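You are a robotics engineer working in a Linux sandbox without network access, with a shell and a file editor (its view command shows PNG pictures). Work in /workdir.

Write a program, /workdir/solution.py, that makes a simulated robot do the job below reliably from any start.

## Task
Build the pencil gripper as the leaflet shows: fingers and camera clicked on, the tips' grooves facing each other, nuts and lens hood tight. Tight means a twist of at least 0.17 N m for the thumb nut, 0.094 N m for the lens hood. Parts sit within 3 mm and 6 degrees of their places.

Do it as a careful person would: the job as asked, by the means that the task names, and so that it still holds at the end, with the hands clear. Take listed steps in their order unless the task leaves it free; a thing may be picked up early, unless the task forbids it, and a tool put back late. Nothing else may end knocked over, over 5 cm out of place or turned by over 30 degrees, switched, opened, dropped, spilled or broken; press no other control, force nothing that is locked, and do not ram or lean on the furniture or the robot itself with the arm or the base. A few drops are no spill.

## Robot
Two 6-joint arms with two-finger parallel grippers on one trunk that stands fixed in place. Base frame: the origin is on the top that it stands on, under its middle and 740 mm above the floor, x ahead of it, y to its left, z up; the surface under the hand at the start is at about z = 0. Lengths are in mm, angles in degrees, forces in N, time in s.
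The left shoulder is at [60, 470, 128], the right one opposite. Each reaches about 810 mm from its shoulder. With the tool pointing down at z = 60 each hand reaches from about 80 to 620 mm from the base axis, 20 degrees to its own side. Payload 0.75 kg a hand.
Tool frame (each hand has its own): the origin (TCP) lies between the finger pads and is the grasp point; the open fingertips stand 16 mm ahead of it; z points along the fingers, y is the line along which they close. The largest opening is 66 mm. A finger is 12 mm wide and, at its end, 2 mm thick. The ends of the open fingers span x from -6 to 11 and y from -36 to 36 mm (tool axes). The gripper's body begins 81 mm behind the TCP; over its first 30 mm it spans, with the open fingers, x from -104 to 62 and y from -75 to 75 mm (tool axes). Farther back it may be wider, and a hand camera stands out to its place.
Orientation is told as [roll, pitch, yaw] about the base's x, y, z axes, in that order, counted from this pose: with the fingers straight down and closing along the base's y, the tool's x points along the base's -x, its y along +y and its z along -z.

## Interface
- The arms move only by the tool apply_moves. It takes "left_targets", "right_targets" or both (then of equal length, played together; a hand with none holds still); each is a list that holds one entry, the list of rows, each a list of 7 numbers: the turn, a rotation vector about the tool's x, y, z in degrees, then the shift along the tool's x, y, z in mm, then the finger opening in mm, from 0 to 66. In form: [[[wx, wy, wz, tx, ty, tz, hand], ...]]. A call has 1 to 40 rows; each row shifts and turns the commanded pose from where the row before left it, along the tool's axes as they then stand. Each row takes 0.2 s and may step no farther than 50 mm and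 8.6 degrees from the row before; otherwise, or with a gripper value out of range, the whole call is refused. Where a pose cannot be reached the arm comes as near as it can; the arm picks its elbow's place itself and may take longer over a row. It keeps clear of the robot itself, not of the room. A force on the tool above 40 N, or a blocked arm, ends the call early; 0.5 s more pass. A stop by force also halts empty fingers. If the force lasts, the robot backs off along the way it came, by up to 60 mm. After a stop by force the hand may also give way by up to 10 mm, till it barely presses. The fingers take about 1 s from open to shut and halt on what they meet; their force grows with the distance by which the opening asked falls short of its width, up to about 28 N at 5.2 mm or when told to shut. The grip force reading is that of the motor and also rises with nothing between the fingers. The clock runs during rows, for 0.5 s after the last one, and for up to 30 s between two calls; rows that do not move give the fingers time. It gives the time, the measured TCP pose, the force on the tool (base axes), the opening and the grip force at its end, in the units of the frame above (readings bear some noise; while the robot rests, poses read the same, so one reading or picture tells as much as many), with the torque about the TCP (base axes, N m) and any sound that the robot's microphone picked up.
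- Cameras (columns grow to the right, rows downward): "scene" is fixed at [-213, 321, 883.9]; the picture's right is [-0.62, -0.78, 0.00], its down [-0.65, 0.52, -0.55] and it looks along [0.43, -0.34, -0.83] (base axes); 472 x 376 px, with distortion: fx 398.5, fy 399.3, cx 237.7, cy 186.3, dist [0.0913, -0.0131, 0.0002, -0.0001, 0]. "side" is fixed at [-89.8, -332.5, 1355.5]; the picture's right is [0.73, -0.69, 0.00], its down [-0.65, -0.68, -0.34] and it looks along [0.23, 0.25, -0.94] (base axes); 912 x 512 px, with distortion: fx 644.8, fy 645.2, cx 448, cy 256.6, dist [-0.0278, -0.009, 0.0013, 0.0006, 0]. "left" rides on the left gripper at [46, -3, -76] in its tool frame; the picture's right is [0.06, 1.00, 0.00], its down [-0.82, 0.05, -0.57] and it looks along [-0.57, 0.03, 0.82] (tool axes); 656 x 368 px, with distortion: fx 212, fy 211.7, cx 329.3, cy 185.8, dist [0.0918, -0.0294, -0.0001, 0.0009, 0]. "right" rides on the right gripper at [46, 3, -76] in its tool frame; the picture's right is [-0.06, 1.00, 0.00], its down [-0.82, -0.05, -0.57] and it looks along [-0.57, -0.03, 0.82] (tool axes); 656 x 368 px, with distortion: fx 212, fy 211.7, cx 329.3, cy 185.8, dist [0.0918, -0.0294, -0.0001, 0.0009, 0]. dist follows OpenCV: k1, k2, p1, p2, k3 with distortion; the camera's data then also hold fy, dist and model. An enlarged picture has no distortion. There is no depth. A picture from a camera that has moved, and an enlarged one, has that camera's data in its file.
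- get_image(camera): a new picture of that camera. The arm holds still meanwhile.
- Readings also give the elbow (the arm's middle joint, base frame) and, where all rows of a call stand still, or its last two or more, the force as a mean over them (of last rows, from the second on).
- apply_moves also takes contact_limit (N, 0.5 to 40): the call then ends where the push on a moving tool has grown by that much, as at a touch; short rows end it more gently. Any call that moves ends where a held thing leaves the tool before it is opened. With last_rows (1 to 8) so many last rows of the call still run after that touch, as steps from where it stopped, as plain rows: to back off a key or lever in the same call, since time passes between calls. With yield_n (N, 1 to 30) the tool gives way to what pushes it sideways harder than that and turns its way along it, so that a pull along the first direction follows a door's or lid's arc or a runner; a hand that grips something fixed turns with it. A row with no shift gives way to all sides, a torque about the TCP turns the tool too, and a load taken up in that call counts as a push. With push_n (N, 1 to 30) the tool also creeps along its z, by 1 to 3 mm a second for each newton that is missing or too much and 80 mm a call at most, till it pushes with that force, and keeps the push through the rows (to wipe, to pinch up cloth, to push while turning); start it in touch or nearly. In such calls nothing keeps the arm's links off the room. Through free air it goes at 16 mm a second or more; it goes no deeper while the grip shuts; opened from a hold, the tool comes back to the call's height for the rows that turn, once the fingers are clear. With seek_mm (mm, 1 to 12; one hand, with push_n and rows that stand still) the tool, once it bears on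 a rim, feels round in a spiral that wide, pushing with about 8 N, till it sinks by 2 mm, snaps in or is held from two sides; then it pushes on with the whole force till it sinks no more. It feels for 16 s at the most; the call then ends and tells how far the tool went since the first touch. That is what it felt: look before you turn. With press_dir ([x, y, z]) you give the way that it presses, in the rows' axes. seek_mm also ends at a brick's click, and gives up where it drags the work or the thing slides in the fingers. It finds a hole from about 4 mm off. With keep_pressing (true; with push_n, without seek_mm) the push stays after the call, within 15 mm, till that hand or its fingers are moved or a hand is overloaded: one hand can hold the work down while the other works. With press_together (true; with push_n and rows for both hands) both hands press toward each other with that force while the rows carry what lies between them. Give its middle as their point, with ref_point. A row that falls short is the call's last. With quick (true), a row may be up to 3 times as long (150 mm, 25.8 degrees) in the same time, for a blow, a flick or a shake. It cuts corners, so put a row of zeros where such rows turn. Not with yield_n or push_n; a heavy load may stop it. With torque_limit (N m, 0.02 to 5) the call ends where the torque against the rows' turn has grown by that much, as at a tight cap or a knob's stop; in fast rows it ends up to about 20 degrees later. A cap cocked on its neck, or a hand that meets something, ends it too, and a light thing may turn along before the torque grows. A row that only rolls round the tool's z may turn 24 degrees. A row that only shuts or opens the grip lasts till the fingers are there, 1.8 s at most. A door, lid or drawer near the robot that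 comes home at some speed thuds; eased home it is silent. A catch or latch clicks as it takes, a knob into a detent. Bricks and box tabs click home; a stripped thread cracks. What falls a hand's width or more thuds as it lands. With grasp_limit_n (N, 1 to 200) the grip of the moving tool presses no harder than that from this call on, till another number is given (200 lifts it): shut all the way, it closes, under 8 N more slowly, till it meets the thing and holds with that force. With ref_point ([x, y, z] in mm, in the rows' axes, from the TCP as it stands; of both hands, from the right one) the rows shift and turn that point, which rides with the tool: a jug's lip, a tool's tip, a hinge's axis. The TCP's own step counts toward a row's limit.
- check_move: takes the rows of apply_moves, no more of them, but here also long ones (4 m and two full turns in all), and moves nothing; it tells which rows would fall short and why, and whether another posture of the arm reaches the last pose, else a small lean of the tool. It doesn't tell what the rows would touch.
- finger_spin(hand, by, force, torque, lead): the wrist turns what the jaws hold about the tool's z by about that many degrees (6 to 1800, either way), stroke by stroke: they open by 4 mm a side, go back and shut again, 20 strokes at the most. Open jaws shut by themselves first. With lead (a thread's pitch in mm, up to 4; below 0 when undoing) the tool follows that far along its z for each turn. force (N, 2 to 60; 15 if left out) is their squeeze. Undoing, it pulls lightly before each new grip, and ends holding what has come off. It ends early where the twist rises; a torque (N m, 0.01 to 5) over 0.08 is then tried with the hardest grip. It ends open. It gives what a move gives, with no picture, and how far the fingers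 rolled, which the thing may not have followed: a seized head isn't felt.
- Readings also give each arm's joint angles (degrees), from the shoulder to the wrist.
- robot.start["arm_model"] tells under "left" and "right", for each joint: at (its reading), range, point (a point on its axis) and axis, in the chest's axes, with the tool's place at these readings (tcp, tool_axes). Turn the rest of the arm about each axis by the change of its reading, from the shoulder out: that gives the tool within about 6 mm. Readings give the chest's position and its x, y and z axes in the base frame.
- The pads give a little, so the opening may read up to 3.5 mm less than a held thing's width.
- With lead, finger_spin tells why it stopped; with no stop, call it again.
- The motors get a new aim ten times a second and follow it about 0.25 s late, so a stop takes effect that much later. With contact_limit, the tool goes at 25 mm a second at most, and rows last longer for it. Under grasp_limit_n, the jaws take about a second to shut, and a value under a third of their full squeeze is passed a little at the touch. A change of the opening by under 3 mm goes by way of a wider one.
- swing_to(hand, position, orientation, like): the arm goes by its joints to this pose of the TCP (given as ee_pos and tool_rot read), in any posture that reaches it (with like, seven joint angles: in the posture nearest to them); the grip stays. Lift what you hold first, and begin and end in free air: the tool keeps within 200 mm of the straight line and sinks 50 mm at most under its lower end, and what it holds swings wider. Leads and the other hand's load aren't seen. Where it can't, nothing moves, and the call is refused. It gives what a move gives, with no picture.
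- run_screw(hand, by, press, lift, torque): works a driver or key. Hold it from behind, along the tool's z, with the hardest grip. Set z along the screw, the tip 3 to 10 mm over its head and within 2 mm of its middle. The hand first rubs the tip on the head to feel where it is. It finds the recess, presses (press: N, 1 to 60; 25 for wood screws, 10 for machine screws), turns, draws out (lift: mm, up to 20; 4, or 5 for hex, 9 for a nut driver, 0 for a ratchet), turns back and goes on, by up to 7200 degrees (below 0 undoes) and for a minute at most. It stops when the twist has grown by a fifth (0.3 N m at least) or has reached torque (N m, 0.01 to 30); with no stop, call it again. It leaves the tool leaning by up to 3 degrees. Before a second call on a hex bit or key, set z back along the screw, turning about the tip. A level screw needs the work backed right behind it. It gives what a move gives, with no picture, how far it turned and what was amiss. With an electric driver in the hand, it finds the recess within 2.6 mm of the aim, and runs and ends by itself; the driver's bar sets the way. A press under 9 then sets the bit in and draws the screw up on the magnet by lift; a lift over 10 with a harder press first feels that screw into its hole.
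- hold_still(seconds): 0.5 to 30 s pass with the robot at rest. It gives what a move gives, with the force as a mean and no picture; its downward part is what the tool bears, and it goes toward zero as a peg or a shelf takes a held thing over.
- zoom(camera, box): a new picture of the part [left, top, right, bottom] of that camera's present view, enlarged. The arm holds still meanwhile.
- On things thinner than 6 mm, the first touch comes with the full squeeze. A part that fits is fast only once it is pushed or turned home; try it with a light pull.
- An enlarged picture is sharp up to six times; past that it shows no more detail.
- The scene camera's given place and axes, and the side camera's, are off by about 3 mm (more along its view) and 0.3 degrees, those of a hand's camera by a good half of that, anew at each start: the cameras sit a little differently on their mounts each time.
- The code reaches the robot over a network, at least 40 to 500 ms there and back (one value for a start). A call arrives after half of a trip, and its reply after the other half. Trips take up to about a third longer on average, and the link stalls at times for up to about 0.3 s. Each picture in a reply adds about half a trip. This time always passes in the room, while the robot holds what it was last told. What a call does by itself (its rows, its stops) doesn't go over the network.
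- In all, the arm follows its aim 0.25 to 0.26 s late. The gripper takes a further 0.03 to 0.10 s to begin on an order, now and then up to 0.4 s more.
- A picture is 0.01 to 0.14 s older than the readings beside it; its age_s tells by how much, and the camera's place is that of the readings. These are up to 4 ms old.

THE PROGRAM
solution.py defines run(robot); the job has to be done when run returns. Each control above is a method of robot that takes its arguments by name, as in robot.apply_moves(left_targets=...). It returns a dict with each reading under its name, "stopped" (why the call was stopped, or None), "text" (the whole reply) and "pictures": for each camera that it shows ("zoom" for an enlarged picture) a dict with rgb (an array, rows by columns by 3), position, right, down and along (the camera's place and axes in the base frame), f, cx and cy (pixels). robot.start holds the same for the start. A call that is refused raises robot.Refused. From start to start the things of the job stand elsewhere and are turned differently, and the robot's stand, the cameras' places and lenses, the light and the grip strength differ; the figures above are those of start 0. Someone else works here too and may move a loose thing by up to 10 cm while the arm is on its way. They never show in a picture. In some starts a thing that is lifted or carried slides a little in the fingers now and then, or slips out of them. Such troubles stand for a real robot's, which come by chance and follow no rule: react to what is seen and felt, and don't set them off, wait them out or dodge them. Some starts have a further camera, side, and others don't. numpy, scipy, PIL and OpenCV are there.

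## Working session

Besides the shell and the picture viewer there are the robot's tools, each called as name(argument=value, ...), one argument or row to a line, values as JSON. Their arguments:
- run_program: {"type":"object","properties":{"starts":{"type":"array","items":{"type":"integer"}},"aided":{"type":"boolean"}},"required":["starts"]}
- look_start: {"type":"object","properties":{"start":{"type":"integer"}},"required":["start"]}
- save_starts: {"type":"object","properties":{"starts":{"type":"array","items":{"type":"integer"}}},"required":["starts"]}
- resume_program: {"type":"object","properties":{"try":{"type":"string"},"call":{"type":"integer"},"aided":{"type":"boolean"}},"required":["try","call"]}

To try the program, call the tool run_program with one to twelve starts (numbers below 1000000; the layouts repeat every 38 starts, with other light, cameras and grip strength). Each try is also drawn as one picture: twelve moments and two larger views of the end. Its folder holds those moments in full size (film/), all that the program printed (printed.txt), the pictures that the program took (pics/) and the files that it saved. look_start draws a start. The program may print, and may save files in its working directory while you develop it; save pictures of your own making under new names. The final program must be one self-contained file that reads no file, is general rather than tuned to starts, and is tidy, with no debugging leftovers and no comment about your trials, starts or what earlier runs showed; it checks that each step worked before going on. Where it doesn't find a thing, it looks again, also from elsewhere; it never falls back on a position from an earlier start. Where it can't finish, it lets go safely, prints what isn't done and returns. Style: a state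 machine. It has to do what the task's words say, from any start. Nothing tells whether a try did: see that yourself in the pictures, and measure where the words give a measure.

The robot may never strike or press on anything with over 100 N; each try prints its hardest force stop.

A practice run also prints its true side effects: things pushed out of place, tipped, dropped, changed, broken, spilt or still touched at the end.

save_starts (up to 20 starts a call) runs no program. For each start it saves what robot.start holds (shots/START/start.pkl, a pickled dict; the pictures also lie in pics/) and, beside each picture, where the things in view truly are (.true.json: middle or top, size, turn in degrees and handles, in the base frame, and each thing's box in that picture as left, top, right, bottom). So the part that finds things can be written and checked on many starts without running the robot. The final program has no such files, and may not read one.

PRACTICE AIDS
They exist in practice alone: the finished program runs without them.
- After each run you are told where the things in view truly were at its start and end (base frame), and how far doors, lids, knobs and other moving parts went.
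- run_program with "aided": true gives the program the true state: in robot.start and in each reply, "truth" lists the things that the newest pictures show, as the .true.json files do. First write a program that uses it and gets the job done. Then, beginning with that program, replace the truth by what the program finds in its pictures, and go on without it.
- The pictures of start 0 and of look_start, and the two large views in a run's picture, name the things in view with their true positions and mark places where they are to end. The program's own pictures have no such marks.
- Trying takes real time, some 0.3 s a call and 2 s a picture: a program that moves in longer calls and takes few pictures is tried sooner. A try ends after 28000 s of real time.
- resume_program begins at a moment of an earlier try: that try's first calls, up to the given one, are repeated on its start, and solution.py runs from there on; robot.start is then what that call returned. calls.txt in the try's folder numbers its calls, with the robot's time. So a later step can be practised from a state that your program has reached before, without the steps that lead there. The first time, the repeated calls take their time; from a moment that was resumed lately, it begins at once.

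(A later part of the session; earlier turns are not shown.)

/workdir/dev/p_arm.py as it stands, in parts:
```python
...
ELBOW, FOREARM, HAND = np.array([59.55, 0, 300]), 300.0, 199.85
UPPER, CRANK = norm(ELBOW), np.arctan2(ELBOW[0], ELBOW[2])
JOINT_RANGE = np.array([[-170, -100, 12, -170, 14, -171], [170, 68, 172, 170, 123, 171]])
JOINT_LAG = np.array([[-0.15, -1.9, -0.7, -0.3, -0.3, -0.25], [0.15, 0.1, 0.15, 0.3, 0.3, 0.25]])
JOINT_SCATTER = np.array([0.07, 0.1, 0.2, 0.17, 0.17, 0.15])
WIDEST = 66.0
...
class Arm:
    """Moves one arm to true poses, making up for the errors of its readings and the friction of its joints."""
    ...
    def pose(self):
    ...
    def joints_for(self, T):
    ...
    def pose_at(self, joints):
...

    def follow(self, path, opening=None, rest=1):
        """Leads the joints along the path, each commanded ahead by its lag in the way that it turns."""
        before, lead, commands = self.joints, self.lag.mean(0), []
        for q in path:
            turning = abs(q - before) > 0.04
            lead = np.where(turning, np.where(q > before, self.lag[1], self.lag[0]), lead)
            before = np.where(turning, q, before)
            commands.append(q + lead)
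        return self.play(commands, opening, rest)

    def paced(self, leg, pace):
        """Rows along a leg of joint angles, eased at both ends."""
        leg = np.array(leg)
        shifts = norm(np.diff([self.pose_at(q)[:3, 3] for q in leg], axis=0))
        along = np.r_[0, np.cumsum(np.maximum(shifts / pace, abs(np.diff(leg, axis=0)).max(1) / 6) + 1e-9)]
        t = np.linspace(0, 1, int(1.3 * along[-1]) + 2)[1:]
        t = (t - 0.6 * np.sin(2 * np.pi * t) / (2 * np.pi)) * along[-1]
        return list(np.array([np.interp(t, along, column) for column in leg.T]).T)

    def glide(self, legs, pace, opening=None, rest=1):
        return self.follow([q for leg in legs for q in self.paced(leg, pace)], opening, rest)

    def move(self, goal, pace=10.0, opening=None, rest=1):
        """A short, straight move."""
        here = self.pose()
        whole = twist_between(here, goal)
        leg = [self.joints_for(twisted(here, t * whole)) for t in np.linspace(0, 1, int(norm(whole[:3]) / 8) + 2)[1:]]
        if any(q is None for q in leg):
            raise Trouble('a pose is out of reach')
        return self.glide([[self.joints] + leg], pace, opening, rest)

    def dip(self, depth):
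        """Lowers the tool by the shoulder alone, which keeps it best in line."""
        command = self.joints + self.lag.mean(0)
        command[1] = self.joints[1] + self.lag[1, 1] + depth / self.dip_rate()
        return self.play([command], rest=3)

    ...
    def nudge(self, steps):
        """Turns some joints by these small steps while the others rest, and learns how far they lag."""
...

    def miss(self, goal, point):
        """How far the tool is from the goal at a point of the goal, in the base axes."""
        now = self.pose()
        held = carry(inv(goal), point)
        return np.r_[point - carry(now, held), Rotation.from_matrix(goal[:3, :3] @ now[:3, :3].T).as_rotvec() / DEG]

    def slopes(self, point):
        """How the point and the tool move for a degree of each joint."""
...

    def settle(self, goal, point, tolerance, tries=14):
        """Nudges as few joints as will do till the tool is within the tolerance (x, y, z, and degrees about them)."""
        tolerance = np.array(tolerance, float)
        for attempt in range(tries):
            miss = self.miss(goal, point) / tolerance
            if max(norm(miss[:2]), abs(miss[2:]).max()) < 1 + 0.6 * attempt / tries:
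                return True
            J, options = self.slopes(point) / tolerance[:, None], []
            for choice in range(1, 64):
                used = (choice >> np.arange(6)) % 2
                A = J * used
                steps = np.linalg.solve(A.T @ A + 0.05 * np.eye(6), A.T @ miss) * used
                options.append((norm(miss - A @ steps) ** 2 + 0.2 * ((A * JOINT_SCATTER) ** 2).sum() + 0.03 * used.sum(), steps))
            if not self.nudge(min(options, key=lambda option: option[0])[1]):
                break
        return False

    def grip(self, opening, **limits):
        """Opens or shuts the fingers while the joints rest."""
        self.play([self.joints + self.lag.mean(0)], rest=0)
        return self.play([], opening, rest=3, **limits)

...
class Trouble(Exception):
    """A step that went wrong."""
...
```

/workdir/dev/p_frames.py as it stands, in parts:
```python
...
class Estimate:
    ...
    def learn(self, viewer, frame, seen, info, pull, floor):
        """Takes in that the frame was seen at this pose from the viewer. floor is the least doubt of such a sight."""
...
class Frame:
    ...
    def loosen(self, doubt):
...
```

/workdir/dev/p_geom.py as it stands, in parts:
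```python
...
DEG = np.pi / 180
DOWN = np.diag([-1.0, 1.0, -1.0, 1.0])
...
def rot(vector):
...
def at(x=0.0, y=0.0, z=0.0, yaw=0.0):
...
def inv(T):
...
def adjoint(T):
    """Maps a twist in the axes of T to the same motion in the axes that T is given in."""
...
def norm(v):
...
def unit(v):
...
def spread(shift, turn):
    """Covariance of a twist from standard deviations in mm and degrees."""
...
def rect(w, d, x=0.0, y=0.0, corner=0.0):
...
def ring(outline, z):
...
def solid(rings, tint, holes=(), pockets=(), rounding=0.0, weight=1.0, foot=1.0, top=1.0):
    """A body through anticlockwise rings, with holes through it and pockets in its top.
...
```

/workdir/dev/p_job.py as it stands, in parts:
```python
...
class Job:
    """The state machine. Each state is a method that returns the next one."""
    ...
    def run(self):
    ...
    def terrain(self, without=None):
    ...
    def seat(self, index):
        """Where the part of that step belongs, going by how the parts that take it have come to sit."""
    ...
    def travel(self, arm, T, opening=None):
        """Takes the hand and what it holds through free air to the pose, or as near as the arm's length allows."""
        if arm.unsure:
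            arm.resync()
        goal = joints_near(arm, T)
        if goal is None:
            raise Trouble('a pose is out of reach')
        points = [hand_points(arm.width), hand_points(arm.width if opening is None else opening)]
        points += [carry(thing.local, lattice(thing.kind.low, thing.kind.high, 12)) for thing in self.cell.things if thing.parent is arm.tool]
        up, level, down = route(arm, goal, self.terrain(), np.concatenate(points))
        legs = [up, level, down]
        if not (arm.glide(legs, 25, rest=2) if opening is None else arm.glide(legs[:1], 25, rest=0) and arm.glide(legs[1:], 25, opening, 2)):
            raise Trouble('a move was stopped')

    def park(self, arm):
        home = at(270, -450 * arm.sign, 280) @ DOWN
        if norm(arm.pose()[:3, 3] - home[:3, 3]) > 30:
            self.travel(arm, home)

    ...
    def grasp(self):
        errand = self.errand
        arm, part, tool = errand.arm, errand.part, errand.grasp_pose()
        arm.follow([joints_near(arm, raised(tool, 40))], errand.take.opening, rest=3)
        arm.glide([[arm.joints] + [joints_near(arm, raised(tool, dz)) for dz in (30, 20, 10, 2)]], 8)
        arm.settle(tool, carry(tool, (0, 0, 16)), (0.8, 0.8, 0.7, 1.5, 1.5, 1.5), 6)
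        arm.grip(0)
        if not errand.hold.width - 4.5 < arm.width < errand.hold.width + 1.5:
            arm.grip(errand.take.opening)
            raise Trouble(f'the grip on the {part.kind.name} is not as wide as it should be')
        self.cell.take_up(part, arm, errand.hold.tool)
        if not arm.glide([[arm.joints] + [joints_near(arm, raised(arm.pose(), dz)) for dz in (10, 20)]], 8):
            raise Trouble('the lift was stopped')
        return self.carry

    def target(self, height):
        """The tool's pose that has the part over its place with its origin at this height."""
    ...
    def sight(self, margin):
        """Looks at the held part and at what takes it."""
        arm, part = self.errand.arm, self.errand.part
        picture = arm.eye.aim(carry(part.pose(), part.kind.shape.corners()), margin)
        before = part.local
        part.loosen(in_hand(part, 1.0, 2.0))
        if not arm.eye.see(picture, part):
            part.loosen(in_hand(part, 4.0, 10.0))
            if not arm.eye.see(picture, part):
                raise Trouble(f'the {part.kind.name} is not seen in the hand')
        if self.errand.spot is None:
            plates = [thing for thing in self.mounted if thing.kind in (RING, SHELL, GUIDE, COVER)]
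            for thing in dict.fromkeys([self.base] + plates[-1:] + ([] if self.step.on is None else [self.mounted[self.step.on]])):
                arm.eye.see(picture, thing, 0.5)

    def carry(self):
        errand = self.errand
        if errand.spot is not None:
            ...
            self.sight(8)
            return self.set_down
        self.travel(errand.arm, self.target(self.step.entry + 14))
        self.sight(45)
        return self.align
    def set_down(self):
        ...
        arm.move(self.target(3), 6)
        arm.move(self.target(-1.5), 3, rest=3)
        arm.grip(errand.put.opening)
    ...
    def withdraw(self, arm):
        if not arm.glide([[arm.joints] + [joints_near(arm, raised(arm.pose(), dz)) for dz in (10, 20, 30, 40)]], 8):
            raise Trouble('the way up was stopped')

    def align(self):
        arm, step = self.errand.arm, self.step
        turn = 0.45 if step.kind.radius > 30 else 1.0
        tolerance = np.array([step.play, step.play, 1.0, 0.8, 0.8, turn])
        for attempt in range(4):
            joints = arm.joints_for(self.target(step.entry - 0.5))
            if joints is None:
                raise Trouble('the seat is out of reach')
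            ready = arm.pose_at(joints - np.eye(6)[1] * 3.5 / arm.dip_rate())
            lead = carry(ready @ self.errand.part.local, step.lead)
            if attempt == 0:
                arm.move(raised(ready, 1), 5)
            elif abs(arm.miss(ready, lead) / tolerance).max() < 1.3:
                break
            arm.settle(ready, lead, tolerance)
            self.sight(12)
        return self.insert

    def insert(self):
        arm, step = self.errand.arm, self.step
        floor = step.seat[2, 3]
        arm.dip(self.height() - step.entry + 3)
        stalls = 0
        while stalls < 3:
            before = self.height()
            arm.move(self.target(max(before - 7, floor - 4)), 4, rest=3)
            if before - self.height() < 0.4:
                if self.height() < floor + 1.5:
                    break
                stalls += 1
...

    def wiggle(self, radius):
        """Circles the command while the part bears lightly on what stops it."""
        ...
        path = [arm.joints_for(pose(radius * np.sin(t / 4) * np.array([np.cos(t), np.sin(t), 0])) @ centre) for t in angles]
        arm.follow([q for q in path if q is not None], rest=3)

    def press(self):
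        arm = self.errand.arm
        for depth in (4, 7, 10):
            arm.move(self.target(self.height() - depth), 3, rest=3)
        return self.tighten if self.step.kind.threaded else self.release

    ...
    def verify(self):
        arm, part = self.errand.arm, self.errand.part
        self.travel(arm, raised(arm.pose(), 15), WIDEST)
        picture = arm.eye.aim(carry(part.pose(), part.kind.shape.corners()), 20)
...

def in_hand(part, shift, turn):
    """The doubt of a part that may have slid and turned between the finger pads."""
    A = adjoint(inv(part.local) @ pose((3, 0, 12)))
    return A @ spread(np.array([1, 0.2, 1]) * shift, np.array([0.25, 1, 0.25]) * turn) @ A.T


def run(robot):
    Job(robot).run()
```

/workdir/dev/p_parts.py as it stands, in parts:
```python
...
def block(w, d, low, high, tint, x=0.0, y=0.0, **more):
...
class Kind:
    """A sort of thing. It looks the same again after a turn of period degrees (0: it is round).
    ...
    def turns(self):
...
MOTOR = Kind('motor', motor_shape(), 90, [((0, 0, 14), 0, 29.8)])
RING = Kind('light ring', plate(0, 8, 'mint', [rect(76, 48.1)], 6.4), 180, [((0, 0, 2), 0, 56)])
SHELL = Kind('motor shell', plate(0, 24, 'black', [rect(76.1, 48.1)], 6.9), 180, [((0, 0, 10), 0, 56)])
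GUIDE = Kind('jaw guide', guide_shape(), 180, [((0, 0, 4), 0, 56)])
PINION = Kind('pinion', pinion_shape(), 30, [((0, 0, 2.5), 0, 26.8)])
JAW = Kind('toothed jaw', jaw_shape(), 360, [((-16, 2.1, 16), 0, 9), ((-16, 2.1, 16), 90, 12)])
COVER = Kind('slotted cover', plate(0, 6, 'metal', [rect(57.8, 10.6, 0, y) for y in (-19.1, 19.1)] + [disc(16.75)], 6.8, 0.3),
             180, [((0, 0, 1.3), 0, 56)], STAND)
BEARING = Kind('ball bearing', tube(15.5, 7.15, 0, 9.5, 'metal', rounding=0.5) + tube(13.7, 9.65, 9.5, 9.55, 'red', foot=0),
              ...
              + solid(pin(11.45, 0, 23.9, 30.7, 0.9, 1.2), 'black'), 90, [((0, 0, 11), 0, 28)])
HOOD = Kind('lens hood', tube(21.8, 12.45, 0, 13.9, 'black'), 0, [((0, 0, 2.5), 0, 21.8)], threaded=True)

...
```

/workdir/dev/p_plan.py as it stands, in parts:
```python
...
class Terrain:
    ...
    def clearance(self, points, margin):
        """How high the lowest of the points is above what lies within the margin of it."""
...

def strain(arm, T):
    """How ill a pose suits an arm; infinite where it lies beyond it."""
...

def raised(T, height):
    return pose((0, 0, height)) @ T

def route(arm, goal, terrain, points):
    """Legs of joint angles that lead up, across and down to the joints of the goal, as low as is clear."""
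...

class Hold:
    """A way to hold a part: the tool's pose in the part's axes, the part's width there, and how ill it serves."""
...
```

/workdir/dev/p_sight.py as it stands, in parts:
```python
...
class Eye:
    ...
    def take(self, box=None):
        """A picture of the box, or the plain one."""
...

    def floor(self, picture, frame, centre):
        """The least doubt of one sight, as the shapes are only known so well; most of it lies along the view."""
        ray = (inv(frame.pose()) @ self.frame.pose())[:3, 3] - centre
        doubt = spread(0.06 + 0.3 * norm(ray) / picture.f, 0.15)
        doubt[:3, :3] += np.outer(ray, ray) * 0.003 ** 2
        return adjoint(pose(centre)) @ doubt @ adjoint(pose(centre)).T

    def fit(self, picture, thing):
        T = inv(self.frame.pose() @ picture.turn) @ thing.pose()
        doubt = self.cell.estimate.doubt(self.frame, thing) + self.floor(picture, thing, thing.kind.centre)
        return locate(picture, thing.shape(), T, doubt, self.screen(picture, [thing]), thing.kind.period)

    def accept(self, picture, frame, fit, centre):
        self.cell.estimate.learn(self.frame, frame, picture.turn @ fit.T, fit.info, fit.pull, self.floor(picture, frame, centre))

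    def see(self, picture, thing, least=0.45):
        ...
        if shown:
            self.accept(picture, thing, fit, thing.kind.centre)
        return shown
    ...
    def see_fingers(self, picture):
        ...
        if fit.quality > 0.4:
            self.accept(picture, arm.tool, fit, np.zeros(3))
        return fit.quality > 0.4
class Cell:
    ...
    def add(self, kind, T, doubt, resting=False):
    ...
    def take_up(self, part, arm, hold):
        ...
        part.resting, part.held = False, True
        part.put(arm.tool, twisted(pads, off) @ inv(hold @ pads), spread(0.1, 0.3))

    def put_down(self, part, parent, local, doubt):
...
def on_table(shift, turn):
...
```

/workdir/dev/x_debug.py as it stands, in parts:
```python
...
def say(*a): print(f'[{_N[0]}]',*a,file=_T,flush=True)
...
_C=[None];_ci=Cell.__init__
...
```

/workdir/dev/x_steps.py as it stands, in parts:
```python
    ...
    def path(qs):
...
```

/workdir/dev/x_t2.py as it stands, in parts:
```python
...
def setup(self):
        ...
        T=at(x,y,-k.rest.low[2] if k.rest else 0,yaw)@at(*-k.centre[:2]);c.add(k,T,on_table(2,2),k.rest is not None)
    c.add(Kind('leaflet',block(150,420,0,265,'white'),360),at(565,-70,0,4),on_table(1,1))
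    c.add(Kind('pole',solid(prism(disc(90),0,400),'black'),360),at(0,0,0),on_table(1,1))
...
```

View /tmp/v.png

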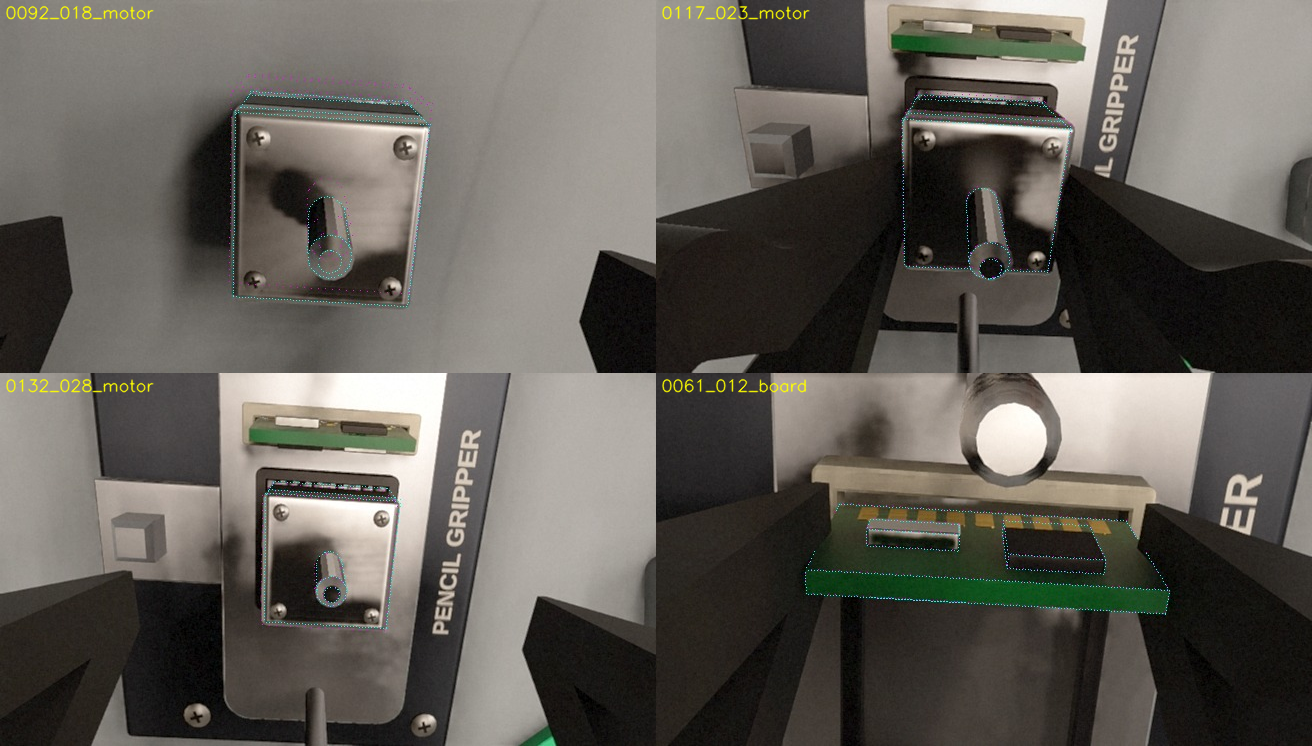

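View /workdir/runs/016_start0/film.png

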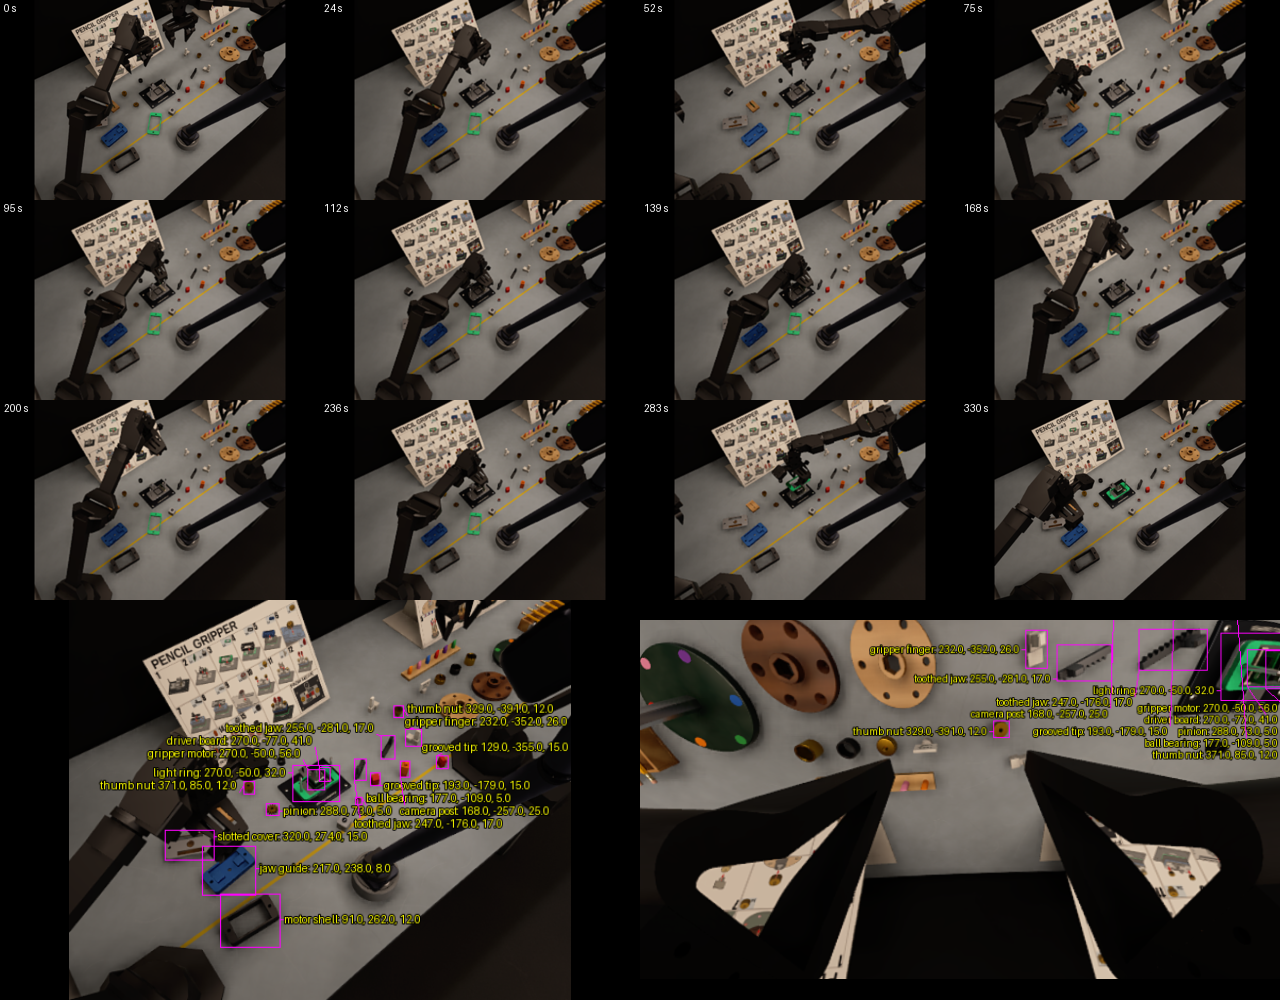

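```bash
cd /workdir/dev && python - <<'E'
s=open('p_arm.py').read()
s=s.replace("JOINT_RANGE = np.array([[-170, -100, 12,","JOINT_RANGE = np.array([[-170, -100, 12,")
s=s.replace("JOINT_LAG = np.array([[-0.15, -1.9, -0.7, -0.3, -0.3, -0.25], [0.15, 0.1, 0.15, 0.3, 0.3, 0.25]])","JOINT_LAG = np.array([[-0.15, -2.2, -0.7, -0.3, -0.35, -0.25], [0.15, -0.2, 0.15, 0.3, 0.3, 0.25]])")
a=s.index("    def follow(self");b=s.index("    def paced(self")
s=s[:a]+'''    def follow(self, path, opening=None, rest=1, free=True):
        """Leads the joints along the path, each commanded ahead by its lag in the way that it turns.
        In free air it learns the lag of the joints that turn to the end."""
        before, lead, commands = self.joints, self.lag.mean(0), []
        closing = path[-1] - ([before] + path)[max(0, len(path) - 3)]
        for q in path:
            turning = abs(q - before) > 0.04
            lead = np.where(turning, np.where(q > before, self.lag[1], self.lag[0]), lead)
            before = np.where(turning, q, before)
            commands.append(q + lead)
        done = self.play(commands, opening, rest)
        if done and free and rest:
            self.learn_lag(path[-1], closing * (abs(closing) > 0.3))
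        return done

    def learn_lag(self, goal, ways):
        self.lag[(ways > 0).astype(int), range(6)] += 0.35 * np.clip(goal - self.joints, -0.6, 0.6) * (ways != 0)
        self.lag = np.clip(self.lag, JOINT_LAG - LAG_RANGE, JOINT_LAG + LAG_RANGE)

'''+s[b:]
s=s.replace("JOINT_SCATTER =","LAG_RANGE = np.array([0.15, 0.9, 0.6, 0.25, 0.3, 0.25])\nJOINT_SCATTER =")
s=s.replace("JOINT_SCATTER = np.array([0.07, 0.1, 0.2, 0.17, 0.17, 0.15])","JOINT_SCATTER = np.array([0.08, 0.17, 0.25, 0.15, 0.15, 0.15])")
s=s.replace('''    def glide(self, legs, pace, opening=None, rest=1):
        return self.follow([q for leg in legs for q in self.paced(leg, pace)], opening, rest)

    def move(self, goal, pace=10.0, opening=None, rest=1):''','''    def glide(self, legs, pace, **how):
        return self.follow([q for leg in legs for q in self.paced(leg, pace)], **how)

    def move(self, goal, pace, **how):''')
s=s.replace("return self.glide([[self.joints] + leg], pace, opening, rest)","return self.glide([[self.joints] + leg], pace, **how)")
a=s.index("    def dip(self");b=s.index("    def miss(self")
s=s[:a]+'''    def nudge(self, steps, free=True):
        """Turns some joints by these small steps while the others rest."""
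        goal = self.joints + steps
        lead = np.where(steps == 0, self.lag.mean(0), np.where(steps > 0, self.lag[1], self.lag[0]))
        done = self.play([goal + lead], rest=2)
        if done and free:
            self.learn_lag(goal, steps)
        return done

    def dip(self, depth):
        """Lowers the tool by the shoulder alone, which keeps it best in line."""
        return self.nudge(np.eye(6)[1] * depth / -self.slopes(self.pose()[:3, 3])[2, 1], free=False)

'''+s[b:]
a=s.index("    def settle(self");b=s.index("    def grip(self")
s=s[:a]+'''    def offset(self, goal, point, tolerance, above):
        """How far, in tolerances, the tool is from where a dip of above mm would bring it to the goal,
        and how a degree of each joint changes that."""
        miss, J = self.miss(goal, point), self.slopes(carry(self.pose() @ inv(goal), point))
        after_dip = np.eye(6) - np.outer(J[:, 1] / J[2, 1] * (1, 1, 0, 1, 1, 1), np.eye(6)[2])
        return (after_dip @ miss + (0, 0, above, 0, 0, 0)) / tolerance, after_dip @ J / tolerance[:, None]

    def settle(self, goal, point, tolerance, above=0.0, tries=10):
        """Nudges as few joints as will do till the tool is within the tolerance (x, y, z, and degrees about them)."""
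        for attempt in range(tries):
            miss, J = self.offset(goal, point, np.array(tolerance), above)
            if max(norm(miss[:2]), abs(miss[2:]).max()) < 1 + 0.6 * attempt / tries:
                return attempt
            options = []
            for choice in range(1, 64):
                used = (choice >> np.arange(6)) % 2
                A = J * used
                steps = np.linalg.solve(A.T @ A + 0.05 * np.eye(6), A.T @ miss) * used
                left = miss - A @ steps
                options.append((norm(left[:2]) ** 2 + 0.6 * (left[2:] ** 4).sum() + 0.15 * ((A * JOINT_SCATTER) ** 2).sum(), steps))
            if not self.nudge(min(options, key=lambda option: option[0])[1]):
                raise Trouble('a move was stopped')
        return tries

'''+s[b:]
open('p_arm.py','w').write(s)

s=open('p_plan.py').read()
a=s.index("def strain(");b=s.index("def raised(")
s=s[:a]+'''def comfortable(q):
    """Not at full stretch, nor with the upper arm leaning far back, where the room is unknown."""
    return q is not None and q[2] > 22 and q[1] > -14


def strain(arm, T):
    """How ill a pose suits an arm; infinite where it lies beyond it."""
    q = arm.joints_for(T)
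    if not comfortable(q) or (q - JOINT_RANGE[0] < 4).any() or (JOINT_RANGE[1] - q < 3).any():
        return np.inf
    wrist = T[:3, 3] - HAND * T[:3, 2] - arm.shoulder[:3, 3]
    return max(0, norm(wrist) - 555) / 20 + max(0, 200 - norm(wrist[:2])) / 20 + 0.1 * (q[5] / 170) ** 2


def joints_near(arm, T):
    """Joints that bring the tool's point to T's, with the hand leaning to or from the shoulder as far as that takes."""
    out = (T[:3, 3] - arm.shoulder[:3, 3]) * (1, 1, 0)
    across = unit(np.cross(out, (0, 0, 1))) * (1 if norm(out) > 380 else -1)
    for lean in range(0, 60, 2):
        q = arm.joints_for(pose(T[:3, 3], rot(across * lean * DEG) @ T[:3, :3]))
        if comfortable(q):
            return q
    return None


'''+s[b:]
a=s.index("def route(");b=s.index("class Hold")
s=s[:a]+'''def upright_leg(arm, T, rise):
    """Joint angles along the way straight up from T, without T itself."""
    leg = [joints_near(arm, raised(T, dz)) for dz in np.linspace(0, rise, int(abs(rise) / 8) + 2)[1:]]
    if any(q is None for q in leg):
        raise Trouble('a pose is out of reach')
    return leg


def route(arm, goal, terrain, points):
    """Legs of joint angles that lead up, across and down to the joints of the goal, as low as is clear."""
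    start = arm.joints
    first, last = arm.pose_at(start), arm.pose_at(goal)
    shares = np.linspace(0, 1, int(max(norm(first[:3, 3] - last[:3, 3]) / 15, abs(goal - start).max() / 6)) + 2)
    across = [arm.pose_at(start + t * (goal - start)) for t in shares]
    detours = sorted(((rise, pull) for rise in range(0, 300, 15) for pull in (0, 50, 100)), key=lambda each: each[0] + 0.7 * each[1])
    for rise, pull in detours:
        level = []
        for t, T in zip(shares, across):
            height = max(first[2, 3] + t * (last[2, 3] - first[2, 3]), min(first[2, 3], last[2, 3]) + rise)
            inward = unit((arm.shoulder[:3, 3] - T[:3, 3]) * (1, 1, 0)) * pull * min(1, 4 * t, 4 - 4 * t)
            q = joints_near(arm, pose(inward + (0, 0, height - T[2, 3])) @ T)
            if q is None or terrain.clearance(carry(arm.pose_at(q), points), 12) < 10:
                break
            level.append(q)
        else:
            up, down = (upright_leg(arm, T, arm.pose_at(q)[2, 3] - T[2, 3]) for T, q in ((first, level[0]), (last, level[-1])))
            return [leg for leg in ([start, *up], level, [*down[::-1], goal]) if abs(leg[0] - leg[-1]).max() > 0.05]
    raise Trouble('no clear way was found')


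'''+s[b:]
open('p_plan.py','w').write(s)

s=open('p_sight.py').read()
s=s.replace('''    def floor(self, picture, frame, centre):
        """The least doubt of one sight, as the shapes are only known so well; most of it lies along the view."""
        ray = (inv(frame.pose()) @ self.frame.pose())[:3, 3] - centre
        doubt = spread(0.06 + 0.3 * norm(ray) / picture.f, 0.15)
        doubt[:3, :3] += np.outer(ray, ray) * 0.003 ** 2
''','''    def floor(self, picture, frame, centre, radius):
        """The least doubt of one sight, as the shapes are only known so well; most of it lies along the view."""
        ray = (inv(frame.pose()) @ self.frame.pose())[:3, 3] - centre
        doubt = spread(0.06 + 0.3 * norm(ray) / picture.f, 15 / radius)
        doubt[:3, :3] += np.outer(ray, ray) * (0.3 / radius) ** 2
''')
s=s.replace("self.floor(picture, thing, thing.kind.centre)","self.floor(picture, thing, thing.kind.centre, thing.kind.radius)")
s=s.replace('''    def accept(self, picture, frame, fit, centre):
        self.cell.estimate.learn(self.frame, frame, picture.turn @ fit.T, fit.info, fit.pull, self.floor(picture, frame, centre))''','''    def accept(self, picture, frame, fit, centre, radius):
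        floor = self.floor(picture, frame, centre, radius)
        self.cell.estimate.learn(self.frame, frame, picture.turn @ fit.T, fit.info, fit.pull, floor)''')
s=s.replace("self.accept(picture, thing, fit, thing.kind.centre)","self.accept(picture, thing, fit, thing.kind.centre, thing.kind.radius)").replace("fit, np.zeros(3))","fit, np.zeros(3), 100)")
s=s.replace("inv(hold @ pads), spread(0.1, 0.3))","inv(hold @ pads), spread(0.1, 0.3))\n        part.loosen(in_hand(part, 0.4, 1.0))")
s+='''

def in_hand(part, shift, turn):
    """The doubt of a part that may have slid and turned between the finger pads."""
    A = adjoint(inv(part.local) @ pose((3, 0, 12)))
    return A @ spread(np.array([1, 0.2, 1]) * shift, np.array([0.25, 1, 0.25]) * turn) @ A.T
'''
open('p_sight.py','w').write(s)

s=open('p_job.py').read()
a=s.index("def in_hand");b=s.index("def run(robot)")
s=s[:a]+s[b:]
s=s.replace('''        up, level, down = route(arm, goal, self.terrain(), np.concatenate(points))
        legs = [up, level, down]
        if not (arm.glide(legs, 25, rest=2) if opening is None else arm.glide(legs[:1], 25, rest=0) and arm.glide(legs[1:], 25, opening, 2)):
            raise Trouble('a move was stopped')
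''','''        legs = route(arm, goal, self.terrain(), np.concatenate(points))
        if not (arm.glide(legs, 28, opening=opening, rest=2) if legs else arm.play([], opening, rest=3)):
            raise Trouble('a move was stopped')
''')
s=s.replace("home = at(270, -450 * arm.sign, 280) @ DOWN","home = at(340, -440 * arm.sign, 190) @ DOWN")
s=s.replace('''        arm.follow([joints_near(arm, raised(tool, 40))], errand.take.opening, rest=3)
        arm.glide([[arm.joints] + [joints_near(arm, raised(tool, dz)) for dz in (30, 20, 10, 2)]], 8)
        arm.settle(tool, carry(tool, (0, 0, 16)), (0.8, 0.8, 0.7, 1.5, 1.5, 1.5), 6)
''','''        down = upright_leg(arm, raised(tool, 3), 37)[::-1] + [joints_near(arm, raised(tool, 3))]
        arm.glide([[arm.joints, down[0]]], 8, opening=errand.take.opening, rest=3)
        arm.glide([down], 8)
        arm.settle(tool, carry(tool, (0, 0, 16)), (1.0, 1.0, 1.2, 2, 2, 2), tries=6)
''')
s=s.replace("arm.glide([[arm.joints] + [joints_near(arm, raised(arm.pose(), dz)) for dz in (10, 20)]], 8)","arm.glide([[arm.joints] + upright_leg(arm, arm.pose(), 22)], 8)")
s=s.replace("arm.glide([[arm.joints] + [joints_near(arm, raised(arm.pose(), dz)) for dz in (10, 20, 30, 40)]], 8)","arm.glide([[arm.joints] + upright_leg(arm, arm.pose(), 45)], 8)")
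s=s.replace("self.travel(arm, raised(arm.pose(), 15), WIDEST)","self.travel(arm, arm.pose(), WIDEST)")
s=s.replace('''        before = part.local
        part.loosen(in_hand(part, 1.0, 2.0))
''','''        part.loosen(in_hand(part, 0.2, 0.5))
''')
a=s.index("    def align(self)");b=s.index("    def wiggle(self")
s=s[:a]+'''    def align(self):
        arm, step = self.errand.arm, self.step
        tolerance = (step.play, step.play, 2.5, 1.0, 1.0, 0.45 if step.kind.radius > 30 else 1.0)
        arm.move(self.target(step.entry + 6), 5)
        for attempt in range(4):
            goal = self.target(step.entry - 0.5)
            if not arm.settle(goal, carry(goal @ self.errand.part.local, step.lead), tolerance, 5.5) and attempt:
                break
            self.sight(12)
        return self.insert

    def insert(self):
        arm, step = self.errand.arm, self.step
        floor = step.seat[2, 3]
        arm.dip(self.height() - step.entry + 3)
        if self.height() > step.entry - 1:
            arm.dip(3)
        stalls = 0
        while stalls < 3:
            before = self.height()
            arm.move(self.target(max(before - 8, floor - 4)), 4, rest=3, free=False)
            if self.height() < floor + 1.5 and arm.force[2] > 8:
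                break
            if before - self.height() < 0.4:
                stalls += 1
                self.wiggle(1.0 + stalls)
        return self.press

'''+s[b:]
s=s.replace("arm.follow([q for q in path if q is not None], rest=3)","arm.follow([q for q in path if q is not None], rest=3, free=False)")
s=s.replace('''        for depth in (4, 7, 10):
            arm.move(self.target(self.height() - depth), 3, rest=3)
''','''        for depth in (7, 11, 15, 19) if len(self.mounted) > 11 and not self.step.kind.threaded else (6,):
            arm.move(self.target(self.height() - depth), 4, rest=3, free=False)
            if arm.force[2] > 27:
                break
''')
s=s.replace("arm.move(self.target(-1.5), 3, rest=3)","arm.move(self.target(-2), 3, rest=3, free=False)")
open('p_job.py','w').write(s)

s=open('p_parts.py').read()
s=s.replace("[((0, 0, 2), 0, 56)]","[((0, 0, 2.6), 0, 56)]").replace("[((0, 0, 1.3), 0, 56)]","[((0, 0, 2.2), 0, 56)]").replace("[((0, 0, 2.5), 0, 26.8)]","[((0, 0, 3), 0, 26.8)]").replace("[((0, 0, 2.5), 0, 21.8)]","[((0, 0, 3.5), 0, 21.8)]")
open('p_parts.py','w').write(s)

s=open('x_t2.py').read()
s=s.replace("c.add(Kind('leaflet',block(150,420,0,265,'white'),360),at(565,-70,0,4),on_table(1,1))","c.add(Kind('leaflet',solid([ring(rect(150,420),0),ring(rect(2,420,74),265)],'white'),360),at(561,-70,0,4),on_table(1,1))")
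open('x_t2.py','w').write(s)

s=open('x_debug.py').read()
s+='''
KINDS={k.name:k for k in globals().copy().values() if isinstance(k,Kind)}
class P(pickle.Pickler):
    def persistent_id(s,o):
        if isinstance(o,Kind) and KINDS.get(o.name) is o: return o.name
        if o is _C[0].link.robot: return 'robot'
        if isinstance(o,type) and globals().get(o.__name__) is o: return 'class '+o.__name__
        if isinstance(o,Picture): return None
    def reducer_override(s,o):
        if type(o).__name__ in globals() and globals()[type(o).__name__] is type(o): return object.__new__,(type(o),),o.__dict__
        return NotImplemented
def load(f,robot):
    class U(pickle.Unpickler):
        def persistent_load(s,i): return robot if i=='robot' else globals()[i[6:]] if i.startswith('class ') else KINDS[i]
    return U(open(f,'rb')).load()
_choose=Job.choose
def choose(self):
    for t in self.cell.things: t.relief=None
    self.cell.link.reply=None
    try: P(open(f'state_{_N[0]}.pkl','wb')).dump(self)
    except Exception as x: say('no state',x)
    return _choose(self)
Job.choose=choose
_LOG=open('joints.txt','w');_play=Arm.play
def play(self,commands,opening=None,rest=1,**k):
    q0=self.joints;r=_play(self,commands,opening,rest,**k)
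    if len(commands): print(_N[0],self.sign,len(commands),rest,*np.r_[q0,commands[max(0,len(commands)-4)],commands[-1],self.joints,self.force].round(3),file=_LOG,flush=True)
    return r
Arm.play=play
def resume(robot,f):
    j=load(f,robot);_C[0]=j.cell;_N[0]=int(f.split('_')[-1][:-4]);j.survey=j.choose;j.run()
'''
open('x_debug.py','w').write(s)
E
cat > tr.py <<'E'
# tr.py RUN [from] [to] [-v] : compact view of a trace
import sys,glob,re
v='-v' in sys.argv;a=[x for x in sys.argv[1:] if x!='-v']
d=glob.glob(f'/workdir/runs/{a[0]}')[0];lo=int(a[1]) if len(a)>1 else 0;hi=int(a[2]) if len(a)>2 else 1e9
st=''
for l in open(d+'/trace.txt'):
    m=re.match(r'\[(\d+)\]\s*(.*)',l)
    if not m: continue
    n,t=int(m[1]),re.sub(r' +',' ',m[2]).replace('[ ','[').replace(' ]',']')
    if t.startswith('=='): st=t.split()[1]
    if not lo<=n<=hi: continue
    if t.startswith(('apply','swing','finge','hold_')):
        extra=re.search(r' g [-\d.]+ (.*)',t);extra=extra[1].strip() if extra else ''
        if not v:
            if st not in('insert','wiggle','press','tighten') and not extra: continue
            t=re.sub(r'lag \[.*?\] ','',t);t=re.sub(r' Mz [-\d.]+','',t) if st!='tighten' else t;t=t.replace('apply ','')
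    elif not v and (t.startswith('calib') or t.startswith('fit') and float(re.search(r' q ([\d.]+)',t)[1])>.6 or t.startswith('==') and st not in('insert','wiggle','recover','align','set_down')): continue
    print(n,t[:420])
E
python build.py x_debug x_t2 x_plan && python fake.py && python build.py x_debug x_t2 && python fake.py; grep -c "no state" /tmp/fake/trace.txt; ls /tmp/fake/*.pkl
```

```text
1603 lines
driver board left cost 1.6 take 0.0 put 0.0 lean 16 w 36 50 44 yaw -83 -> -90 None 0.3s
motor left cost 0.8 take 0.0 put 0.0 lean 8 w 29.8 43.8 37.8 yaw 21 -> -90 None 0.2s
light ring right cost 0.0 take 0.0 put 0.0 lean 0 w 56 66.0 64 yaw 135 -> 90 None 0.1s
motor shell left cost 1.4 take 0.0 put 0.6 lean 8 w 56 66.0 64 yaw -96 -> 90 None 0.1s
jaw guide left cost 1.3 take 0.0 put 0.5 lean 8 w 56 66.0 64 yaw -84 -> 90 None 0.1s
pinion left cost 1.8 take 0.0 put 1.0 lean 8 w 26.8 40.8 32.8 yaw -86 -> 90 None 0.3s
toothed jaw right cost 0.0 take 0.0 put 0.0 lean 0 w 9 23 17 yaw 121 -> 90 None 0.2s
toothed jaw right cost 0.0 take 0.0 put 0.0 lean 0 w 9 23 17 yaw 113 -> 90 None 0.2s
slotted cover left cost 1.4 take 0.0 put 0.5 lean 8 w 56 66.0 64 yaw -117 -> 90 None 0.1s
ball bearing right cost 0.0 take 0.0 put 0.0 lean 0 w 15.5 29.5 23.5 yaw 45 -> 60 None 0.4s
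thumb nut right cost 0.0 take 0.0 put 0.0 lean 0 w 23.7 37.7 31.7 yaw 15 -> 60 None 0.3s
thumb nut left cost 0.0 take 0.0 put 0.0 lean 0 w 23.7 37.7 37.7 yaw -45 -> -75 [161.54  25.  ] 0.3s
gripper finger right cost 0.5 take 0.0 put 0.0 lean 0 w 8 22 16 yaw -78 -> 0 None 0.3s
gripper finger right cost 1.3 take 0.0 put 0.0 lean 8 w 8 22 16 yaw 15 -> 180 None 0.2s
grooved tip right cost 0.0 take 0.0 put 0.0 lean 0 w 18.3 32.3 26.3 yaw 159 -> 90 None 0.2s
grooved tip right cost 3.7 take 0.0 put 1.3 lean 24 w 18.3 32.3 26.3 yaw 74 -> 90 None 0.1s
camera post right cost 0.8 take 0.0 put 0.8 lean 0 w 18.75 32.75 24.75 yaw 37 -> 180 None 0.2s
camera right cost 0.0 take 0.0 put 0.0 lean 0 w 28 42 36 yaw 107 -> 0 None 0.2s
lens hood right cost 0.5 take 0.5 put 0.0 lean 0 w 21.8 35.8 29.8 yaw 150 -> 15 None 0.2s
ran
1592 lines
not done: the grip on the driver board is not as wide as it should be
ran
0
/tmp/fake/state_16.pkl
```

run_program(
  starts=[0,76],
)

```text
start 0: the program ran to its end; ended at 359 s after 187 calls; force stops 0; side effects: none; picture: runs/017_start0/film.png
truly, at the start (base frame, mm): gripper motor middle [488.0, 218.0, 28.0], turned -159.0 degrees; driver board middle [349.0, 167.0, 18.0], turned -83.0 degrees; light ring middle [151.0, 64.0, 4.0], turned 135.0 degrees; motor shell middle [91.0, 262.0, 12.0], turned -96.0 degrees; jaw guide middle [217.0, 238.0, 8.0], turned -84.0 degrees; pinion middle [288.0, 73.0, 5.0], turned 64.0 degrees; slotted cover middle [320.0, 274.0, 15.0], turned -117.0 degrees; ball bearing middle [177.0, -109.0, 5.0], turned -13.0 degrees; toothed jaw middle [255.0, -281.0, 17.0], turned 113.0 degrees; grooved tip middle [129.0, -355.0, 15.0], turned 74.0 degrees; toothed jaw middle [247.0,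 -176.0, 17.0], turned -59.0 degrees; grooved tip middle [193.0, -179.0, 15.0], turned -21.0 degrees; camera post middle [168.0, -257.0, 25.0], turned 127.0 degrees; thumb nut middle [371.0, 85.0, 12.0], turned 35.0 degrees; gripper finger middle [232.0, -352.0, 26.0], turned -75.0 degrees; thumb nut middle [329.0, -391.0, 12.0], turned -73.0 degrees
truly, at the end (base frame, mm): gripper motor middle [270.0, -50.0, 56.0], turned 90.0 degrees; driver board middle [270.0, -79.0, 41.0], turned -90.0 degrees; light ring middle [270.0, -50.0, 32.0], turned 90.0 degrees; motor shell middle [270.0, -51.0, 48.0], turned 90.0 degrees; jaw guide middle [270.0, -50.0, 68.0], turned 90.0 degrees; pinion middle [248.0, 160.0, 5.0], turned 66.0 degrees; slotted cover middle [320.0, 274.0, 15.0], turned -117.0 degrees; ball bearing middle [177.0, -109.0, 5.0], turned -13.0 degrees; toothed jaw middle [255.0, -281.0, 17.0], turned 113.0 degrees; grooved tip middle [129.0, -355.0, 15.0], turned 74.0 degrees; toothed jaw middle [247.0, -176.0, 17.0], turned -59.0 degrees; grooved tip middle [193.0, -179.0, 15.0], turned -21.0 degrees; camera post middle [168.0, -257.0, 25.0], turned 127.0 degrees; thumb nut middle [371.0, 85.0, 12.0], turned 35.0 degrees; gripper finger middle [232.0, -352.0, 26.0], turned -75.0 degrees; thumb nut middle [329.0, -391.0, 12.0], turned -73.0 degrees
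not done: the grip on the pinion is not as wide as it should be

start 76: the program ran to its end; ended at 970 s after 393 calls; force stops 0; side effects: none; picture: runs/017_start76/film.png
truly, at the start (base frame, mm): gripper motor middle [489.0, 218.0, 28.0], turned -159.0 degrees; driver board middle [349.0, 167.0, 18.0], turned -83.0 degrees; light ring middle [151.0, 64.0, 4.0], turned 135.0 degrees; motor shell middle [91.0, 262.0, 12.0], turned -96.0 degrees; jaw guide middle [217.0, 238.0, 8.0], turned -84.0 degrees; pinion middle [288.0, 73.0, 5.0], turned 64.0 degrees; slotted cover middle [320.0, 274.0, 15.0], turned -117.0 degrees; ball bearing middle [177.0, -109.0, 5.0], turned -13.0 degrees; toothed jaw middle [255.0, -281.0, 17.0], turned 113.0 degrees; grooved tip middle [129.0, -355.0, 15.0], turned 74.0 degrees; toothed jaw middle [247.0, -176.0, 17.0], turned -59.0 degrees; grooved tip middle [193.0, -179.0, 15.0], turned -21.0 degrees; camera post middle [168.0, -257.0, 25.0], turned 127.0 degrees; thumb nut middle [371.0, 85.0, 12.0], turned 35.0 degrees; gripper finger middle [232.0, -352.0, 26.0], turned -75.0 degrees; thumb nut middle [329.0, -391.0, 12.0], turned -74.0 degrees
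truly, at the end (base frame, mm): gripper motor middle [270.0, -50.0, 56.0], turned 90.0 degrees; driver board middle [270.0, -78.0, 41.0], turned -90.0 degrees; light ring middle [270.0, -50.0, 32.0], turned 90.0 degrees; motor shell middle [270.0, -51.0, 48.0], turned 90.0 degrees; jaw guide middle [270.0, -51.0, 68.0], turned 90.0 degrees; pinion middle [271.0, -50.0, 70.0], turned -118.0 degrees; slotted cover middle [270.0, -50.0, 79.0], turned 90.0 degrees; ball bearing middle [271.0, -50.0, 80.0], turned 1.0 degrees; toothed jaw middle [253.0, -50.0, 82.0], turned 90.0 degrees; grooved tip middle [129.0, -355.0, 15.0], turned 74.0 degrees; toothed jaw middle [287.0, -50.0, 82.0], turned -89.0 degrees; grooved tip middle [193.0, -179.0, 15.0], turned -21.0 degrees; camera post middle [168.0, -257.0, 25.0], turned 127.0 degrees; thumb nut middle [276.0, 124.0, 11.0], turned 75.0 degrees; gripper finger middle [232.0, -352.0, 26.0], turned -75.0 degrees; thumb nut middle [270.0, -4.0, 97.0], turned -157.0 degrees
not done: the thumb nut is not where it was
```

```bash
cd /workdir/dev; python tr.py 017_start0 | cut -c1-250 | grep -v "^[0-9]* [lr] " | head -150
```

```text
18 plan left driver board [348.21 167.41 5.] cost 1.6 lean 16 w 36 open 50 44 yaw -83 
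26 == align 0 cpu 4
38 == insert 0 cpu 4
38 part vs seat [0.8 0.23 11.93 -0.26 -0.67 -0.09] in hand [0.6 -0.05 0.89 0.16 -1.95 -0.02]
40 part vs seat [0.48 -0.3 0.47 0.05 -0.32 0.08] in hand [0.6 -0.05 0.89 0.16 -1.95 -0.02]
41 part vs seat [0.69 -0.2 0.47 0.09 -0.41 -0.33] in hand [0.6 -0.05 0.89 0.16 -1.95 -0.02]
46 MOUNTED driver board [-0.09 -0.26 -0.1 0.34 2.55 -0.08] base [270.37 -50.48 -0.] -89.59
48 plan left motor [487.22 219.06 0.] cost 0.8 lean 8 w 29.8 open 43.8 37.8 yaw 21 
59 == align 1 cpu 6
67 == insert 1 cpu 6
67 part vs seat [-0.37 -0.04 7.49 -0.28 0.27 -0.06] in hand [-0.22 0.05 1.15 0.04 -0.24 -0.1]
69 part vs seat [-0.56 0.02 -0.22 -0.01 0.11 -0.01] in hand [-0.22 0.05 1.15 0.04 -0.24 -0.1]
70 part vs seat [-0.6 -0.03 -0.22 -0.02 0.25 -0.17] in hand [-0.22 0.05 1.15 0.04 -0.24 -0.1]
75 MOUNTED motor [0.93 -0.15 -1.19 -0.29 0.7 0.16] base [270.48 -51.09 -0.] -89.71
78 plan right light ring [151.52 62.95 0.] cost 0.0 lean 0 w 56 open 66.0 64 yaw 135 
86 == align 2 cpu 7
93 == insert 2 cpu 8
93 part vs seat [0.35 -0.53 69.77 -0.05 -0.19 -0.21] in hand [0.82 -0.04 -0.24 -0.15 0.26 0.22]
97 == wiggle 2 cpu 8 2.0
105 part vs seat [0.23 -0.46 0.04 -0.24 -0.32 -0.05] in hand [0.82 -0.04 -0.24 -0.15 0.26 0.22]
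106 part vs seat [0.32 -0.43 -0.28 -0.29 -0.41 -0.04] in hand [0.82 -0.04 -0.24 -0.15 0.26 0.22]
111 MOUNTED light ring [-0.17 0.24 0.29 -0.22 -0.23 -0.04] base [270.07 -50.76 -0.] -89.72
114 plan left motor shell [89.91 261.49 0.] cost 1.4 lean 8 w 56 open 66.0 64 yaw -96 
123 == align 3 cpu 9
129 == insert 3 cpu 10
129 part vs seat [-0.5 0.14 61.06 -0.2 0.37 -0.04] in hand [0.05 -0.02 0.09 0.19 -0.3 0.14]
137 part vs seat [-1.06 0.01 0.48 -0.05 0.44 0.03] in hand [0.05 -0.02 0.09 0.19 -0.3 0.14]
138 part vs seat [-1.15 0.02 0.45 -0.01 0.5 0.05] in hand [0.05 -0.02 0.09 0.19 -0.3 0.14]
143 MOUNTED motor shell [0.44 -0.22 0.12 -0.05 0.7 -0.23] base [270.26 -50.51 -0.] -89.75
146 plan left jaw guide [215.57 237.22 -0.] cost 1.3 lean 8 w 56 open 66.0 64 yaw -83 
155 fit left motor shell q 0.00 n 0 f 212 moved [0. 0. 0. 0. 0. 0.] 0.0s
155 == align 4 cpu 12
164 fit left motor shell q 0.00 n 0 f 212 moved [0. 0. 0. 0. 0. 0.] 0.0s
166 fit left motor shell q 0.00 n 0 f 212 moved [0. 0. 0. 0. 0. 0.] 0.0s
166 == insert 4 cpu 12
166 part vs seat [-0.37 0.16 38.2 -0.58 -0.29 0.07] in hand [-0.09 -0.06 -1.58 -0.5 -0.3 0.01]
170 part vs seat [-0.55 -0.21 0.31 0.02 0.19 0.19] in hand [-0.09 -0.06 -1.58 -0.5 -0.3 0.01]
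171 part vs seat [-0.85 -0.3 0.28 -0.2 0.68 0.15] in hand [-0.09 -0.06 -1.58 -0.5 -0.3 0.01]
176 MOUNTED jaw guide [0.06 0.02 -0.05 0. 0.32 0.16] base [270.32 -50.35 -0.] -89.73
179 plan left pinion [287.43 72.98 0.] cost 1.9 lean 8 w 26.8 open 40.8 32.8 yaw -86 
187 == recover 5 cpu 14 the grip on the pinion is not as wide as it should be
```

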